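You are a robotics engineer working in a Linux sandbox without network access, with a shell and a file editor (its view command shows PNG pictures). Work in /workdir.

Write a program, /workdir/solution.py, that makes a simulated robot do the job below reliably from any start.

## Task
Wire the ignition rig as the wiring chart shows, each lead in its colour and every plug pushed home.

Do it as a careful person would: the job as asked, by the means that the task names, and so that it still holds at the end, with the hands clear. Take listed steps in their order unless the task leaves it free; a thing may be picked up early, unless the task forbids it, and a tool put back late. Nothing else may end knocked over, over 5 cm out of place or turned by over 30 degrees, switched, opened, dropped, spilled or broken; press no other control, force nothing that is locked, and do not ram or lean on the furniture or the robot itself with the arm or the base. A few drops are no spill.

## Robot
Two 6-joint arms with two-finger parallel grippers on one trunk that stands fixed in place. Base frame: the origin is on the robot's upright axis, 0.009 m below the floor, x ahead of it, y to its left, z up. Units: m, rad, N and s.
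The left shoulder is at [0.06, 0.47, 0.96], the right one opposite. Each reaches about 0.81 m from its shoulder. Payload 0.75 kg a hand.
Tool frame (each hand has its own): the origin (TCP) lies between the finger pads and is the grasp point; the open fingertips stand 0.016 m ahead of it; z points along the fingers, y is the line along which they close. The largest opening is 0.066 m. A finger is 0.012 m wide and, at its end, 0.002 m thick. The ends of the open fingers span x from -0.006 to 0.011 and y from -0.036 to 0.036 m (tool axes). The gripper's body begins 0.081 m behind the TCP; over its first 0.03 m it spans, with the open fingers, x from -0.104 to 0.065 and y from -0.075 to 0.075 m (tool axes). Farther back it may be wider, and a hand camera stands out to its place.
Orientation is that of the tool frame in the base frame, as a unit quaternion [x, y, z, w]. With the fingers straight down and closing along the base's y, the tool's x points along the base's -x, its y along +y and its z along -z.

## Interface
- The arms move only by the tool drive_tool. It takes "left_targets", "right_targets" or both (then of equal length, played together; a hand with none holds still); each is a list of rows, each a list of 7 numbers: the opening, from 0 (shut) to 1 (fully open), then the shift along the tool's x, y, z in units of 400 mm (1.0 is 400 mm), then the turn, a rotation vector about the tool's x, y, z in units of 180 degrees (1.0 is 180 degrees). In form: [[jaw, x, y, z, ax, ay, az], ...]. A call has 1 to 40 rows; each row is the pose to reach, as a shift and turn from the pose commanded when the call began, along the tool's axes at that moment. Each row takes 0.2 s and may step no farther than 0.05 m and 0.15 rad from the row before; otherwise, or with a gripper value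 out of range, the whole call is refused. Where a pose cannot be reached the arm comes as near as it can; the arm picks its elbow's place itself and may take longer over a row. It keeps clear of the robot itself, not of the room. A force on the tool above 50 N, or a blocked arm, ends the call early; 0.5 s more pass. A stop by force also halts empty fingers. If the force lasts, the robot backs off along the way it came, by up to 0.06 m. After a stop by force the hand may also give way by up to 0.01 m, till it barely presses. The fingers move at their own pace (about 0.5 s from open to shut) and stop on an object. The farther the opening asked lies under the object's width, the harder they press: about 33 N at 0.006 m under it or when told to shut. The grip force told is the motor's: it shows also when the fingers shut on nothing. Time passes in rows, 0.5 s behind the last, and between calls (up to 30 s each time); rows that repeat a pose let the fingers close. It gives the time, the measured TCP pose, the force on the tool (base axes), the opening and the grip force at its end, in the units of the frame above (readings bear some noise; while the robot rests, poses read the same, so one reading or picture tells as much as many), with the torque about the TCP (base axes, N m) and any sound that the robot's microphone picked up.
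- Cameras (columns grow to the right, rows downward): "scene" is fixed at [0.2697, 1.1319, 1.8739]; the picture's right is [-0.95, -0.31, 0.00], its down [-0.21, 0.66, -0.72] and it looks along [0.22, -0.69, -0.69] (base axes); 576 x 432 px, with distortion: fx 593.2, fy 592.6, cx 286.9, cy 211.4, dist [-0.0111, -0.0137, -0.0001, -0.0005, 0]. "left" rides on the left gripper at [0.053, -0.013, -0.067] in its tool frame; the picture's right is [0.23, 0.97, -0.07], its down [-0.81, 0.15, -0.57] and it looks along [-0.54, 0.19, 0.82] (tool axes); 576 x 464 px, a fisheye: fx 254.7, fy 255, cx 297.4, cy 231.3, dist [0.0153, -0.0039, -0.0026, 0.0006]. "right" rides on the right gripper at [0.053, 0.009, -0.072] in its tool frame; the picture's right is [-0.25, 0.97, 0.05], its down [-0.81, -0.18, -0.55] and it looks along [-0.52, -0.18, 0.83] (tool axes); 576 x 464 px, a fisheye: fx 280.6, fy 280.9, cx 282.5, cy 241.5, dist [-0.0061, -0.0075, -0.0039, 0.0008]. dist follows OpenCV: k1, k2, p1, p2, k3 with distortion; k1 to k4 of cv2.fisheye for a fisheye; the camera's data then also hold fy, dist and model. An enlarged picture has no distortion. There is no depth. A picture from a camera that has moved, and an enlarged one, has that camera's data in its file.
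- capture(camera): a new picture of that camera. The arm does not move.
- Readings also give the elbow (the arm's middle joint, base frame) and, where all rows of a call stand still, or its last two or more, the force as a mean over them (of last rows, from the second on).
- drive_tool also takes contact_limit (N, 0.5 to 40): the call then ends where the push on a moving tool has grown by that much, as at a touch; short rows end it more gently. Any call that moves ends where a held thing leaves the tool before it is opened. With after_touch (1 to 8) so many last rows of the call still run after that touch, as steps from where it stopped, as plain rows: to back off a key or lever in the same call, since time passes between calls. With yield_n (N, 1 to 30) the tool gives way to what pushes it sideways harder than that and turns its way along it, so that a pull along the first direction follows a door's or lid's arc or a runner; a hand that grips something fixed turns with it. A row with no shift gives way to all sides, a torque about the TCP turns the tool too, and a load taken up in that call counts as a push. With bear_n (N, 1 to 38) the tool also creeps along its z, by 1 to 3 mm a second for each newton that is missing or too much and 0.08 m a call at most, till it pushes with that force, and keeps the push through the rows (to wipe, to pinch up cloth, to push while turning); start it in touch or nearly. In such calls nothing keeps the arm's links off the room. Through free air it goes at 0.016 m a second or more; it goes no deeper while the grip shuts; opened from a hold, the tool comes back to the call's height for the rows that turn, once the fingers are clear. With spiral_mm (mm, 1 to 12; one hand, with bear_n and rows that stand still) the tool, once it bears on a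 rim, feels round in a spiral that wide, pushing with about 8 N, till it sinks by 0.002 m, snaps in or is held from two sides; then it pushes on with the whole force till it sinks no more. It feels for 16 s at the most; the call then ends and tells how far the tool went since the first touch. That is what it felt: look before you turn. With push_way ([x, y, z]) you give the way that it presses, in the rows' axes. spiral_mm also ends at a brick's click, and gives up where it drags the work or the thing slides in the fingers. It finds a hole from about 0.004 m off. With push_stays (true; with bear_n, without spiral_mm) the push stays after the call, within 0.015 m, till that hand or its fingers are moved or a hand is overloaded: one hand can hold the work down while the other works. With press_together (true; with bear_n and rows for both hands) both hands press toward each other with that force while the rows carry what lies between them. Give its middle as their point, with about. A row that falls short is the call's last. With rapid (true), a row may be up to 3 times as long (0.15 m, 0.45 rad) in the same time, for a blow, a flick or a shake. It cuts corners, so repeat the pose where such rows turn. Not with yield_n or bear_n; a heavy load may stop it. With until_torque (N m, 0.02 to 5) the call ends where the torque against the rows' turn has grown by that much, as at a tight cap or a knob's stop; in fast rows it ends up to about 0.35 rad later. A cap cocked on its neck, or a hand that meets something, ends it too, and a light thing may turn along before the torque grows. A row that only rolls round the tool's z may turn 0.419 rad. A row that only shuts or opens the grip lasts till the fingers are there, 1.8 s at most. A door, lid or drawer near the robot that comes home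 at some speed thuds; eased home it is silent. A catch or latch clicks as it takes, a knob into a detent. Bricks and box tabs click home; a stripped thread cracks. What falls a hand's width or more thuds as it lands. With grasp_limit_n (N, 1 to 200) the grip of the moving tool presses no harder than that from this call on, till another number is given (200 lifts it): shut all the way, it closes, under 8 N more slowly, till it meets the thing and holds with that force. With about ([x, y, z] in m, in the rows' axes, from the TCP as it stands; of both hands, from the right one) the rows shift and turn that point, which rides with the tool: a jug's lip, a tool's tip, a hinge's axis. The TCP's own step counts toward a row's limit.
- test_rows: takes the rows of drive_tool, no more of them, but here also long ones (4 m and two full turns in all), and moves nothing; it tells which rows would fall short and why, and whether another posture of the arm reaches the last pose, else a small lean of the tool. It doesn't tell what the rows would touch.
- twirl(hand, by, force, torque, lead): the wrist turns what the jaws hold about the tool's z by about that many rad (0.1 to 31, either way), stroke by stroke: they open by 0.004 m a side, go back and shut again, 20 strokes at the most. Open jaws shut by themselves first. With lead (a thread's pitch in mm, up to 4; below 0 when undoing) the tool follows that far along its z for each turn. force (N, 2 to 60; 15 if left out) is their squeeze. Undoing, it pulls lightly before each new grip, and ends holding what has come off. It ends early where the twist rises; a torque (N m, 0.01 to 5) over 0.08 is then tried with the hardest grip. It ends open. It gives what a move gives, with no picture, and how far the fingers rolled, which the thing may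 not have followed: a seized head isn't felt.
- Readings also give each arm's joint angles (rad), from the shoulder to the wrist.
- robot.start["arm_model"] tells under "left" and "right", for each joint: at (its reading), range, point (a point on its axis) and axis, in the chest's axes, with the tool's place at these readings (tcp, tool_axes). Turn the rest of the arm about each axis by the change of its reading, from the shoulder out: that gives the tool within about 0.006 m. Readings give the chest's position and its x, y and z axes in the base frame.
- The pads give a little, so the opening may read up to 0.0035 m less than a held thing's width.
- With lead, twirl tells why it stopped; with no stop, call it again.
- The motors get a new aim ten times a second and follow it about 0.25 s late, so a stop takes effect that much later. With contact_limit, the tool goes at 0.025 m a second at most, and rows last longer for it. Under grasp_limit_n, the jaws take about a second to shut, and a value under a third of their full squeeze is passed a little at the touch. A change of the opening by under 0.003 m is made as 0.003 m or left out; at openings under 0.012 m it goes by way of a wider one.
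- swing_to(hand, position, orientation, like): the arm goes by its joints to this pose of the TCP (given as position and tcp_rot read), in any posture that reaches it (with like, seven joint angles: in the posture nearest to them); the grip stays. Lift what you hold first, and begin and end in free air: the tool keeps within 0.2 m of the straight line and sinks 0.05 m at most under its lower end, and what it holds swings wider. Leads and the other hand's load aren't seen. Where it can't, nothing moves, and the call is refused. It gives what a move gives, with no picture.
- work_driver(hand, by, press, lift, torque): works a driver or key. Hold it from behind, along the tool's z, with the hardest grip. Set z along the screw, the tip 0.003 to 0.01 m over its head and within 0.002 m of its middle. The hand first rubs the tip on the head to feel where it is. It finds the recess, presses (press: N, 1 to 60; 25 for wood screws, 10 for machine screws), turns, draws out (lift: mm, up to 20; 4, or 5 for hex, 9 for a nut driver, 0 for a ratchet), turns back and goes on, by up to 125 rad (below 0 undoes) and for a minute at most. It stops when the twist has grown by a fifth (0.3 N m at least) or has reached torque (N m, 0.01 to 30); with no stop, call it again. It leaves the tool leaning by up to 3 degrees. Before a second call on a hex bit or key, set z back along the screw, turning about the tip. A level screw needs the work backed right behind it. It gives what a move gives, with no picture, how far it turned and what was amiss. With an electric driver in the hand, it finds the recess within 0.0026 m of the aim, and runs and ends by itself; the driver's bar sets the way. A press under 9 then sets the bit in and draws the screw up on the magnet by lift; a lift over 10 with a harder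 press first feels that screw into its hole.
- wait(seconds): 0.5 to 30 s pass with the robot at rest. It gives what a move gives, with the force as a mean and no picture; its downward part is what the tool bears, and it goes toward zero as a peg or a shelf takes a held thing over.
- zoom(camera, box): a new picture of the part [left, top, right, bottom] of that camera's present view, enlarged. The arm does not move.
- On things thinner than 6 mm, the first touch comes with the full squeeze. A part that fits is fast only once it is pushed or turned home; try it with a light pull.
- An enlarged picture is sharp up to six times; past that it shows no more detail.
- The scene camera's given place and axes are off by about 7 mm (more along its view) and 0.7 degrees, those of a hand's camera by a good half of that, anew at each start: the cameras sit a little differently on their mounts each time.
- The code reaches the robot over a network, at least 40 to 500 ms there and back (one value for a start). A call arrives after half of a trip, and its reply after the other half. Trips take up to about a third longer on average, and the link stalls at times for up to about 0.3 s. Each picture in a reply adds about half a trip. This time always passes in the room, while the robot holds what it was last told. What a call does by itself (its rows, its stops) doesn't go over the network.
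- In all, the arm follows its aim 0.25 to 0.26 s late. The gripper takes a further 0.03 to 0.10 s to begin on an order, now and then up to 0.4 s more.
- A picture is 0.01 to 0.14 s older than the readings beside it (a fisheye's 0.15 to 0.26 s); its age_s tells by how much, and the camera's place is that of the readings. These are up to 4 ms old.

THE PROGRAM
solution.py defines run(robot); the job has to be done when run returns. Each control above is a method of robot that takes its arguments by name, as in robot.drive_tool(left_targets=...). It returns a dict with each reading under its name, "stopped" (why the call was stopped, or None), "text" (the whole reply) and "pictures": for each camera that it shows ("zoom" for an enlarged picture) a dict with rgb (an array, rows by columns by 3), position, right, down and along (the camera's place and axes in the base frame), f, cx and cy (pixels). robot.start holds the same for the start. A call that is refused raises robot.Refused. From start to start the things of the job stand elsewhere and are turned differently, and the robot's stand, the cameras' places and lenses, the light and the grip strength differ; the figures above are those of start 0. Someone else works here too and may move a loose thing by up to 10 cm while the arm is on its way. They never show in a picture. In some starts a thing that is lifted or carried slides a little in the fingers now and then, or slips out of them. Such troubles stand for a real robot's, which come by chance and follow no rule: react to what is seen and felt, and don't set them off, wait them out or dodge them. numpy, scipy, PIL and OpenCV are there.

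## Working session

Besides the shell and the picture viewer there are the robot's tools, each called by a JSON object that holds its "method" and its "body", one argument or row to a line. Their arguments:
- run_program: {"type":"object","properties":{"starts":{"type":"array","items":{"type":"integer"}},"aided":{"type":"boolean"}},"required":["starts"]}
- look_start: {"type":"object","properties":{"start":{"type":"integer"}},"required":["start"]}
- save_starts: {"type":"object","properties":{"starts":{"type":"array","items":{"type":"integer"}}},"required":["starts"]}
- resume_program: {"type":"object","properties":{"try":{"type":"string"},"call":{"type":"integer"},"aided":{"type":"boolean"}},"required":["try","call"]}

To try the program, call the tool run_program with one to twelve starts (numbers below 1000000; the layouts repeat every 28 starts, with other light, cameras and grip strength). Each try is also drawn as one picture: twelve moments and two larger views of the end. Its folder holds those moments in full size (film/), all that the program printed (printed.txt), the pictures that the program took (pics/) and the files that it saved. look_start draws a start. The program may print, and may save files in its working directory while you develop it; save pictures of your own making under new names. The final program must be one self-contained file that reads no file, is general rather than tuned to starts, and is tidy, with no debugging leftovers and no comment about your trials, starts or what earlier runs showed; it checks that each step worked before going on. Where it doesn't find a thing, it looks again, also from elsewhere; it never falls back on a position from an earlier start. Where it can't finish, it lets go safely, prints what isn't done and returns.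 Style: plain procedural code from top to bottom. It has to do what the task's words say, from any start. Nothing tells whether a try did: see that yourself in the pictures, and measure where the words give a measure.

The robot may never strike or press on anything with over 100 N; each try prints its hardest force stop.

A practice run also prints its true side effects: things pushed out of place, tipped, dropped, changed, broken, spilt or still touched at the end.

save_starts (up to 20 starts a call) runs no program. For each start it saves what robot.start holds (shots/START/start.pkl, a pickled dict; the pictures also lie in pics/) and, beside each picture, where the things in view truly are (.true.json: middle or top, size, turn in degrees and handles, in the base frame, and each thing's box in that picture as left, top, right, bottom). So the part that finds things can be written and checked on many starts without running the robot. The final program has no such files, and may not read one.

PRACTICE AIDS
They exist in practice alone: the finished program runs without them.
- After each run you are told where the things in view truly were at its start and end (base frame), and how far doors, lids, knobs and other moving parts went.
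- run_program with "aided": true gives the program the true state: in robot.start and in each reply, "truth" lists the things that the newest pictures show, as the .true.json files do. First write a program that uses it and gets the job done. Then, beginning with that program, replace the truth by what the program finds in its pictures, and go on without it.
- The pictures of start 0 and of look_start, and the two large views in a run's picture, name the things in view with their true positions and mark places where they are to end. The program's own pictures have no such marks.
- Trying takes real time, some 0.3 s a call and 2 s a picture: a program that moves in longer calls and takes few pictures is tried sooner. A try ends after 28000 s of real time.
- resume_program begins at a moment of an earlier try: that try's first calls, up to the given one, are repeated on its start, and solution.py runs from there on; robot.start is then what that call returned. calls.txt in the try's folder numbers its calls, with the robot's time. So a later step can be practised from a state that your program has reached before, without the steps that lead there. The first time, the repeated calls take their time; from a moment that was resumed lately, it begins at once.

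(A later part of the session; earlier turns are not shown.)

View /workdir/v/views.png

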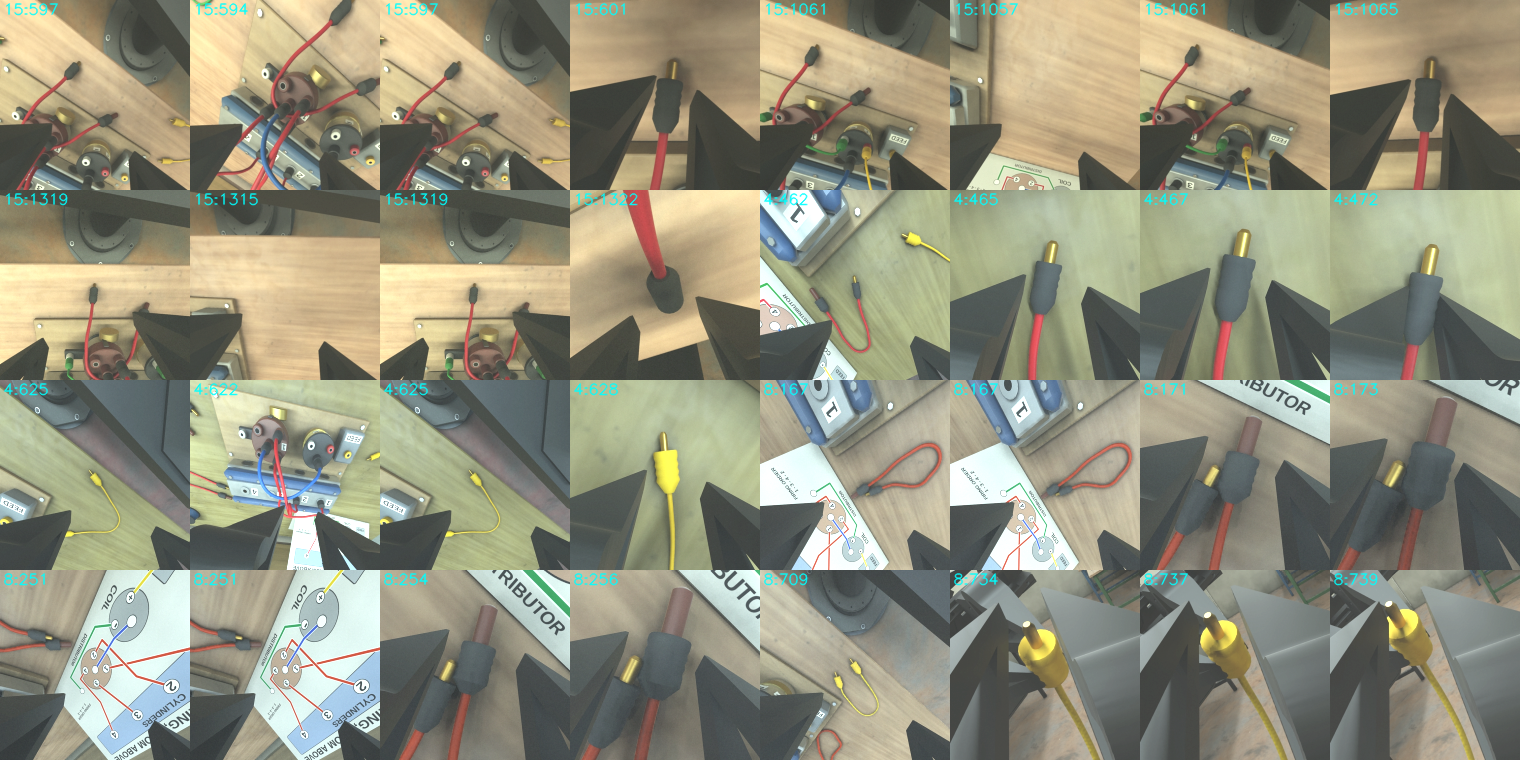

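```bash
cd /workdir && ls -la src dev && wc -l src/* && cat src/10_head.py src/20_*.py
```

```text
dev:
total 484
drwxr-xr-x  3 agent agent   4096 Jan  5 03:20 .
drwxr-xr-x 10 agent agent   4096 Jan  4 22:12 ..
-rw-r--r--  1 agent agent   2091 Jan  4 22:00 ba.py
-rw-r--r--  1 agent agent   1341 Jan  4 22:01 ba2.py
-rw-r--r--  1 agent agent   5577 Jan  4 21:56 base0.py
-rwxr-xr-x  1 agent agent    148 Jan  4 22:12 build.sh
-rw-r--r--  1 agent agent   1754 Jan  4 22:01 cal.py
-rw-r--r--  1 agent agent   1693 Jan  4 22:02 cal2.py
-rw-r--r--  1 agent agent   1829 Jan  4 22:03 cal3.py
-rw-r--r--  1 agent agent    800 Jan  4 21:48 charts.py
-rw-r--r--  1 agent agent   4971 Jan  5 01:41 dbg.py
-rw-r--r--  1 agent agent   1425 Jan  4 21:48 e1.py
-rw-r--r--  1 agent agent   1465 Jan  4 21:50 e2.py
-rw-r--r--  1 agent agent   1396 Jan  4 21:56 e3.py
-rw-r--r--  1 agent agent   1898 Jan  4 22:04 e4.py
-rw-r--r--  1 agent agent   1266 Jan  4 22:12 e5.py
-rw-r--r--  1 agent agent   3555 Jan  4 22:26 e6.py
-rw-r--r--  1 agent agent   1014 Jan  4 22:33 e7.py
-rw-r--r--  1 agent agent    246 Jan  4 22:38 e8.py
-rw-r--r--  1 agent agent   1219 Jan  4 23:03 e9.py
-rw-r--r--  1 agent agent    617 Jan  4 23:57 ed.py
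-rw-r--r--  1 agent agent   1522 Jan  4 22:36 feas.py
-rw-r--r--  1 agent agent   2141 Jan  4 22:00 model.pkl
-rw-r--r--  1 agent agent    829 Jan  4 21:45 mont.py
-rw-r--r--  1 agent agent    592 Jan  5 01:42 names.py
-rw-r--r--  1 agent agent   3225 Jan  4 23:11 plan0.py
-rw-r--r--  1 agent agent 254136 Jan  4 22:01 poses.pkl
-rw-r--r--  1 agent agent   2714 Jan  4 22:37 rigs.pkl
-rw-r--r--  1 agent agent    721 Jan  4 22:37 rigs.py
-rw-r--r--  1 agent agent   2947 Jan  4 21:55 seed.pkl
-rw-r--r--  1 agent agent   3015 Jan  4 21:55 seed.py
-rwxr-xr-x  1 agent agent    464 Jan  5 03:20 seq.sh
-rwxr-xr-x  1 agent agent    306 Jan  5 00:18 show.sh
drwxr-xr-x  2 agent agent   4096 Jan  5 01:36 src_022
-rw-r--r--  1 agent agent   1175 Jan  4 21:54 stiff.py
-rwxr-xr-x  1 agent agent    459 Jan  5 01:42 sum.sh
-rw-r--r--  1 agent agent   1290 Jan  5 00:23 t.py
-rw-r--r--  1 agent agent    734 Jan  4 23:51 t1.py
-rw-r--r--  1 agent agent    845 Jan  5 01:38 t10.py
-rw-r--r--  1 agent agent    754 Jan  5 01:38 t11.py
-rw-r--r--  1 agent agent    967 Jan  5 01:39 t12.py
-rw-r--r--  1 agent agent    486 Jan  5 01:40 t13.py
-rw-r--r--  1 agent agent    509 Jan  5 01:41 t14.py
-rw-r--r--  1 agent agent   1083 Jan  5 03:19 t15.py
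-rw-r--r--  1 agent agent    437 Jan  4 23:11 t2.py
-rw-r--r--  1 agent agent   1171 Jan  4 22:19 t3.py
-rw-r--r--  1 agent agent    965 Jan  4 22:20 t4.py
-rw-r--r--  1 agent agent   4122 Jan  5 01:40 t5.py
-rw-r--r--  1 agent agent    681 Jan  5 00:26 t6.py
-rw-r--r--  1 agent agent   1089 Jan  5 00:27 t7.py
-rw-r--r--  1 agent agent    999 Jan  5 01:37 t8.py
-rw-r--r--  1 agent agent    260 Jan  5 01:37 t9.py
-rw-r--r--  1 agent agent   1766 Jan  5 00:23 util.py
-rw-r--r--  1 agent agent    882 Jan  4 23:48 views.py
-rw-r--r--  1 agent agent   5364 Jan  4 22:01 vis0.py

src:
total 124
drwxr-xr-x  2 agent agent  4096 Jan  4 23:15 .
drwxr-xr-x 10 agent agent  4096 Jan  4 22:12 ..
-rw-r--r--  1 agent agent  3165 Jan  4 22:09 10_head.py
-rw-r--r--  1 agent agent  9447 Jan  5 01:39 20_arm.py
-rw-r--r--  1 agent agent  5399 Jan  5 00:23 30_pictures.py
-rw-r--r--  1 agent agent 10212 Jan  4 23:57 40_rig.py
-rw-r--r--  1 agent agent 13497 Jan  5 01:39 50_plugs.py
-rw-r--r--  1 agent agent 12911 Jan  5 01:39 55_room.py
-rw-r--r--  1 agent agent  4037 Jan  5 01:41 60_setup.py
-rw-r--r--  1 agent agent 18436 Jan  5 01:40 70_handling.py
-rw-r--r--  1 agent agent  9583 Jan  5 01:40 80_plugging.py
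-rw-r--r--  1 agent agent  2986 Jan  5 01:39 85_plan.py
-rw-r--r--  1 agent agent  7885 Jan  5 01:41 90_main.py
  112 src/10_head.py
  208 src/20_arm.py
  103 src/30_pictures.py
  202 src/40_rig.py
  254 src/50_plugs.py
  254 src/55_room.py
   83 src/60_setup.py
  363 src/70_handling.py
  202 src/80_plugging.py
   54 src/85_plan.py
  187 src/90_main.py
 2022 total
"""Wire the ignition rig as its chart shows.

The rig is found with the hand cameras and serves as the target on which both arms are calibrated.
Each lead is lifted by one plug, the other hand takes the plug that hangs down, and both plugs are
then steered into their sockets by sight and pushed home.
"""
import cv2
import numpy as np
from scipy.spatial.transform import Rotation

HANDS = ("left", "right")
OTHER = {"left": "right", "right": "left"}
SIDE = {"left": 1.0, "right": -1.0}
UP = np.array([0.0, 0.0, 1.0])

job = {}   # what is known of the rig and of the work done so far
arms = {}  # for each hand: its joints, its last command, its calibration and what it holds


class Trouble(Exception):
    """A step did not work."""


# ---------------------------------------------------------------- geometry

def unit(v):
    v = np.asarray(v, float)
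    return v / np.maximum(np.linalg.norm(v, axis=-1, keepdims=True), 1e-12)


def length(v):
    return np.linalg.norm(v, axis=-1)


def angle_between(a, b):
    return np.arccos(np.clip(np.sum(unit(a) * unit(b), axis=-1), -1, 1))


def about(axis, angle):
    """Rotation matrices about x, y or z (0, 1 or 2)."""
    angle = np.asarray(angle, float)
    i, j = (axis + 1) % 3, (axis + 2) % 3
    R = np.zeros(angle.shape + (3, 3))
    R[..., axis, axis] = 1
    R[..., i, i] = R[..., j, j] = np.cos(angle)
    R[..., j, i] = np.sin(angle)
    R[..., i, j] = -np.sin(angle)
    return R


def rotation(vector):
    return Rotation.from_rotvec(vector).as_matrix()


def turn_of(R):
    return Rotation.from_matrix(R).as_rotvec()


def turn_onto(a, b):
    """The least rotation that takes direction a to direction b."""
    return rotation(unit(np.cross(a, b)) * angle_between(a, b))


def axes(z, x):
    """Rotation matrices with this z axis and the x axis as near to x as it can be."""
    z = unit(z)
    y = unit(np.cross(z, x))
    return np.stack(np.broadcast_arrays(np.cross(y, z), y, z), axis=-1)


def pose(R, p):
    T = np.zeros(np.broadcast_shapes(np.shape(R)[:-2], np.shape(p)[:-1]) + (4, 4))
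    T[..., :3, :3] = R
    T[..., :3, 3] = p
    T[..., 3, 3] = 1
    return T


def shifted(T, by):
    return pose(T[..., :3, :3], T[..., :3, 3] + by)


def nudged(T, d):
    """The pose T moved by the shift d[:3] and the turn d[3:] in its own axes."""
    return T @ pose(rotation(d[..., 3:]), d[..., :3])


def gap(A, B):
    """The nudge that takes pose A to pose B."""
    D = np.linalg.inv(A) @ B
    turn = turn_of(D[..., :3, :3].reshape(-1, 3, 3)).reshape(D.shape[:-2] + (3,))
    return np.concatenate([D[..., :3, 3], turn], axis=-1)


def placed(T, points):
    """Points given in the frame or frames T."""
    points = np.asarray(points, float)
    if points.ndim == 1:
        return T[..., :3, :3] @ points + T[..., :3, 3]
    return points @ np.swapaxes(T[..., :3, :3], -1, -2) + T[..., None, :3, 3]


def heading(angle):
    return about(2, angle)[..., 0]


def slopes(function, x, step):
    """A function's value and its derivatives by each part of x."""
    value = function(x)
    return value, np.stack([(function(x + d) - value) / step for d in np.eye(len(x)) * step], axis=-1)


# ---------------------------------------------------------------- the arms' kinematics

UPPER_ARM, FOREARM, HAND_LENGTH, ARM_BEND = 0.30584, 0.3, 0.19975, 0.19596
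JOINTS = [0, 1, 3, 4, 5, 6]  # the readings' third joint is fixed


def chain(hand, q):
    """Elbow, wrist and tool pose at the joint angles q."""
    q = np.asarray(q, float)
    spin = -SIDE[hand]
    waist = about(2, spin * q[..., 0])
    elbow = arms[hand]["shoulder"] + (waist @ about(1, q[..., 1] + ARM_BEND))[..., 2] * UPPER_ARM
    fore = waist @ about(1, q[..., 1] + q[..., 2])
    wrist = elbow + fore[..., 2] * FOREARM
    R = fore @ about(2, spin * q[..., 3]) @ about(1, q[..., 4]) @ about(2, spin * q[..., 5])
    return elbow, wrist, pose(R, wrist + R[..., 2] * HAND_LENGTH)


def lean_of(hand, errors):
    """How the whole arm leans about its shoulder."""
    R = rotation([errors[6], errors[7], 0])
    return pose(R, arms[hand]["shoulder"] - R @ arms[hand]["shoulder"])


def tool_pose(hand, q=None, errors=None):
    """Where the tool truly is at the joint readings q."""
    q = arms[hand]["q"] if q is None else q
    errors = arms[hand]["errors"] if errors is None else errors
    return lean_of(hand, errors) @ chain(hand, q + errors[:6])[2]


def mount_of(hand, errors=None):
    """The camera's true pose in the tool frame."""
    errors = arms[hand]["errors"] if errors is None else errors
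    return nudged(arms[hand]["mount"], errors[8:])


def reach_for(hand, target, end):
    """The first three true joint angles that bring a point of the forearm's frame to the target."""
    target = target - arms[hand]["shoulder"]
    out = np.sqrt(np.maximum(target[..., 0] ** 2 + target[..., 1] ** 2 - end[..., 1] ** 2, 1e-4))
    waist = np.arctan2(target[..., 1], target[..., 0]) - np.arctan2(end[..., 1], out)
    link = np.hypot(end[..., 0], end[..., 2])
    far = np.minimum(np.hypot(out, target[..., 2]), UPPER_ARM + link - 0.002)
    slope = np.arctan2(out, target[..., 2])
    upper = slope - np.arccos(np.clip((UPPER_ARM ** 2 + far ** 2 - link ** 2) / (2 * UPPER_ARM * far), -1, 1))
    fore = slope + np.arccos(np.clip((link ** 2 + far ** 2 - UPPER_ARM ** 2) / (2 * link * far), -1, 1))
    fore = fore - np.arctan2(end[..., 0], end[..., 2])
    return np.stack([-SIDE[hand] * waist, upper - ARM_BEND, fore - upper + ARM_BEND], axis=-1)


def joints_for(hand, T):
    """The joint readings at which the tool truly has the pose T."""
    errors = arms[hand]["errors"]
    spin = -SIDE[hand]
    T = np.linalg.inv(lean_of(hand, errors)) @ T
    q = reach_for(hand, T[..., :3, 3] - HAND_LENGTH * T[..., :3, 2], UP * FOREARM)
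    M = np.swapaxes(about(2, spin * q[..., 0]) @ about(1, q[..., 1] + q[..., 2]), -1, -2) @ T[..., :3, :3]
    wrist = np.stack([spin * np.arctan2(M[..., 1, 2], M[..., 0, 2]), np.arccos(np.clip(M[..., 2, 2], -1, 1)),
                      spin * np.arctan2(M[..., 2, 1], -M[..., 2, 0])], axis=-1)
    return np.concatenate([q, wrist], axis=-1) - errors[:6]


def ease_of(hand, q):
    """How far (rad) a posture is from the joints' limits, a stretched arm and a straight wrist."""
    low, high = arms[hand]["range"].T
    ease = np.minimum(q - low, high - q).min(axis=-1) - 0.08
    return np.minimum(ease, np.minimum(q[..., 4] - 0.25, q[..., 2] - 0.42))


def way_between(hand, q0, q1, share):
    """Postures at these shares of the way: the TCP goes straight while the wrist's joints turn evenly."""
    errors = arms[hand]["errors"]
    share = np.asarray(share)[:, None]
    q = q0 + (q1 - q0) * share + errors[:6]
    start, end = chain(hand, np.array([q0, q1]) + errors[:6])[2][:, :3, 3]
    tcp = UP * FOREARM + (about(2, -SIDE[hand] * q[:, 3]) @ about(1, q[:, 4]))[..., 2] * HAND_LENGTH
    q[:, :3] = reach_for(hand, start + (end - start) * share, tcp)
    return np.clip(q - errors[:6], *(arms[hand]["range"] + [0.05, -0.05]).T)


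def joint_effects(hand, q):
    """The tool's shift and turn in base axes for each joint's turn (6 by 6)."""
    T = tool_pose(hand, q)
    local = gap(T, tool_pose(hand, q + np.eye(6) * 1e-5)).T / 1e-5
    return np.vstack([T[:3, :3] @ local[:3], T[:3, :3] @ local[3:]])


def sag_and_friction(hand, q):
    """How far (rad) each command has to lead its joint against the arm's weight and against friction."""
    elbow, wrist, T = chain(hand, q)
    out = heading(-SIDE[hand] * q[0])
    palm = wrist + T[:3, :3] @ [-0.012, 0, 0.09]
    fore = 0.38 * elbow + 0.62 * wrist
    on_elbow = (7.2 * (fore - elbow) + 7.8 * (palm - elbow)) @ out
    on_shoulder = on_elbow + 20.5 * (elbow - arms[hand]["shoulder"]) @ out
    on_roll = SIDE[hand] * 7.8 * unit(wrist - elbow) @ np.cross(palm - wrist, UP)
    sag = np.array([0, -2.7 * on_shoulder, -3.0 * on_elbow, -13 * on_roll, 0, 0])
    friction = np.array([4, 1.55 * abs(on_shoulder), 2.3 * abs(on_elbow), 3.5, 1.5, 4.5])
    return sag / 1000, friction / 1000


# ---------------------------------------------------------------- moving

JAW_SPAN = 0.066


def read_pose(reply, hand):
    return pose(Rotation.from_quat(reply[hand + "_tcp_rot"]).as_matrix(), reply[hand + "_position"])


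def take_readings(reply):
    """Keep a reply's readings; the joint angles are sharpened with the tool's pose."""
    weights = 1 / np.array([0.00012] * 3 + [0.0015] * 3)
    for hand in HANDS:
        q = np.array(reply[hand + "_joint angles"])[JOINTS]
        T = chain(hand, q)[2]
        J = gap(T, chain(hand, q + np.eye(6) * 1e-5)[2]).T / 1e-5 * weights[:, None]
        q += np.linalg.solve(J.T @ J + np.eye(6) / 0.0007 ** 2, J.T @ (gap(T, read_pose(reply, hand)) * weights))
        arms[hand].update(q=q, opening=reply[hand + "_opening"], force=np.array(reply[hand + "_wrist_force"]))
    job["heard"] = str(reply.get("heard", ""))
    return reply


def wait(seconds):
    return take_readings(job["robot"].wait(seconds=seconds))


def swing(hand, q):
    """Send the arm to a posture by an absolute order, so that its command is known from here on."""
    T = chain(hand, q)[2]
    take_readings(job["robot"].swing_to(
        hand=hand, position=T[:3, 3].tolist(), orientation=Rotation.from_matrix(T[:3, :3]).as_quat().tolist(),
        like=np.insert(q, 2, 0).tolist()))
    arms[hand].update(command=q, going=np.zeros(6))


def send(commands, **options):
    """Play lists of joint commands, for one hand or both, as rows."""
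    rows = {}
    for hand, postures in commands.items():
        arm = arms[hand]
        steps = gap(chain(hand, arm["command"])[2], chain(hand, postures)[2]) / ([0.4] * 3 + [np.pi] * 3)
        rows[hand + "_targets"] = [[min(arm["jaw"] / JAW_SPAN, 1.0), *step] for step in steps.tolist()]
    reply = take_readings(job["robot"].drive_tool(**rows, **options))
    for hand, postures in commands.items():
        arms[hand]["command"] = np.array(postures[-1])
    lost = [hand for hand in holders() if arms[hand]["opening"] < 0.55 * arms[hand]["holds"]["opening"]]
    for hand in lost:
        arms[hand]["holds"] = None
    if reply["stopped"]:
        for hand in commands:
            swing(hand, arms[hand]["q"] + sag_and_friction(hand, arms[hand]["q"])[0])
        raise Trouble("the arm was stopped: %s" % reply["stopped"])
    if lost:
        raise Trouble("a plug has left the %s hand" % lost[0])


def led(hand, way):
    """The commands under which the soft joints follow a way."""
    arm = arms[hand]
    commands = []
    for before, q in zip([arm["q"], *way], way):
        arm["going"] = np.clip(arm["going"] + (q - before) / 0.0008, -1, 1)
        sag, friction = sag_and_friction(hand, q)
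        commands.append(q + sag + arm["trim"][0] + (friction + arm["trim"][1]) * arm["going"])
    return commands


def move(goals, pace=1.0):
    """Take one hand or both to these postures, starting and ending gently."""
    starts = {hand: arms[hand]["q"] for hand in goals}
    count = 1
    for hand, goal in goals.items():
        T = chain(hand, way_between(hand, starts[hand], goal, np.linspace(0, 1, 21)))[2]
        steps = gap(T[:-1], T[1:]) * 20
        need = max(length(steps[:, :3]).max() / 0.022, length(steps[:, 3:]).max() / 0.075) / pace
        count = max(count, int(np.ceil(max(need, 2 * np.sqrt(need)))))
    legs = int(np.ceil(count / 40))
    t = np.linspace(0, 1, int(np.ceil(count / legs)) + 1)[1:]
    for leg in range(legs):
        share = (leg + t * t * (3 - 2 * t)) / legs
        send({hand: led(hand, way_between(hand, starts[hand], goal, share)) for hand, goal in goals.items()})
    for hand, goal in goals.items():
        arm = arms[hand]
        if length(gap(tool_pose(hand), tool_pose(hand, goal))[:3]) > 0.02:
            swing(hand, arm["q"] + sag_and_friction(hand, arm["q"])[0])
            raise Trouble("the %s arm fell short" % hand)
        short = np.clip(goal - arm["q"], -0.006, 0.006)
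        arm["trim"] = np.clip(arm["trim"] * 0.97 + [0.25 * short, 0.2 * short * arm["going"]], -0.007, 0.007)


def move_to(hand, T, within=None, pace=1.0):
    """Take the tool to a pose; with a tolerance, correct until the readings are that near."""
    q = joints_for(hand, T)
    if ease_of(hand, q) < -0.06:
        raise Trouble("a pose is out of the %s arm's reach" % hand)
    for _ in range(5):
        move({hand: q}, pace)
        if within is None or length(tool_pose(hand)[:3, 3] - T[:3, 3]) < within:
            break


def set_jaw(hand, opening, **options):
    arms[hand]["jaw"] = opening
    send({hand: [arms[hand]["command"]] * 2}, **options)
```

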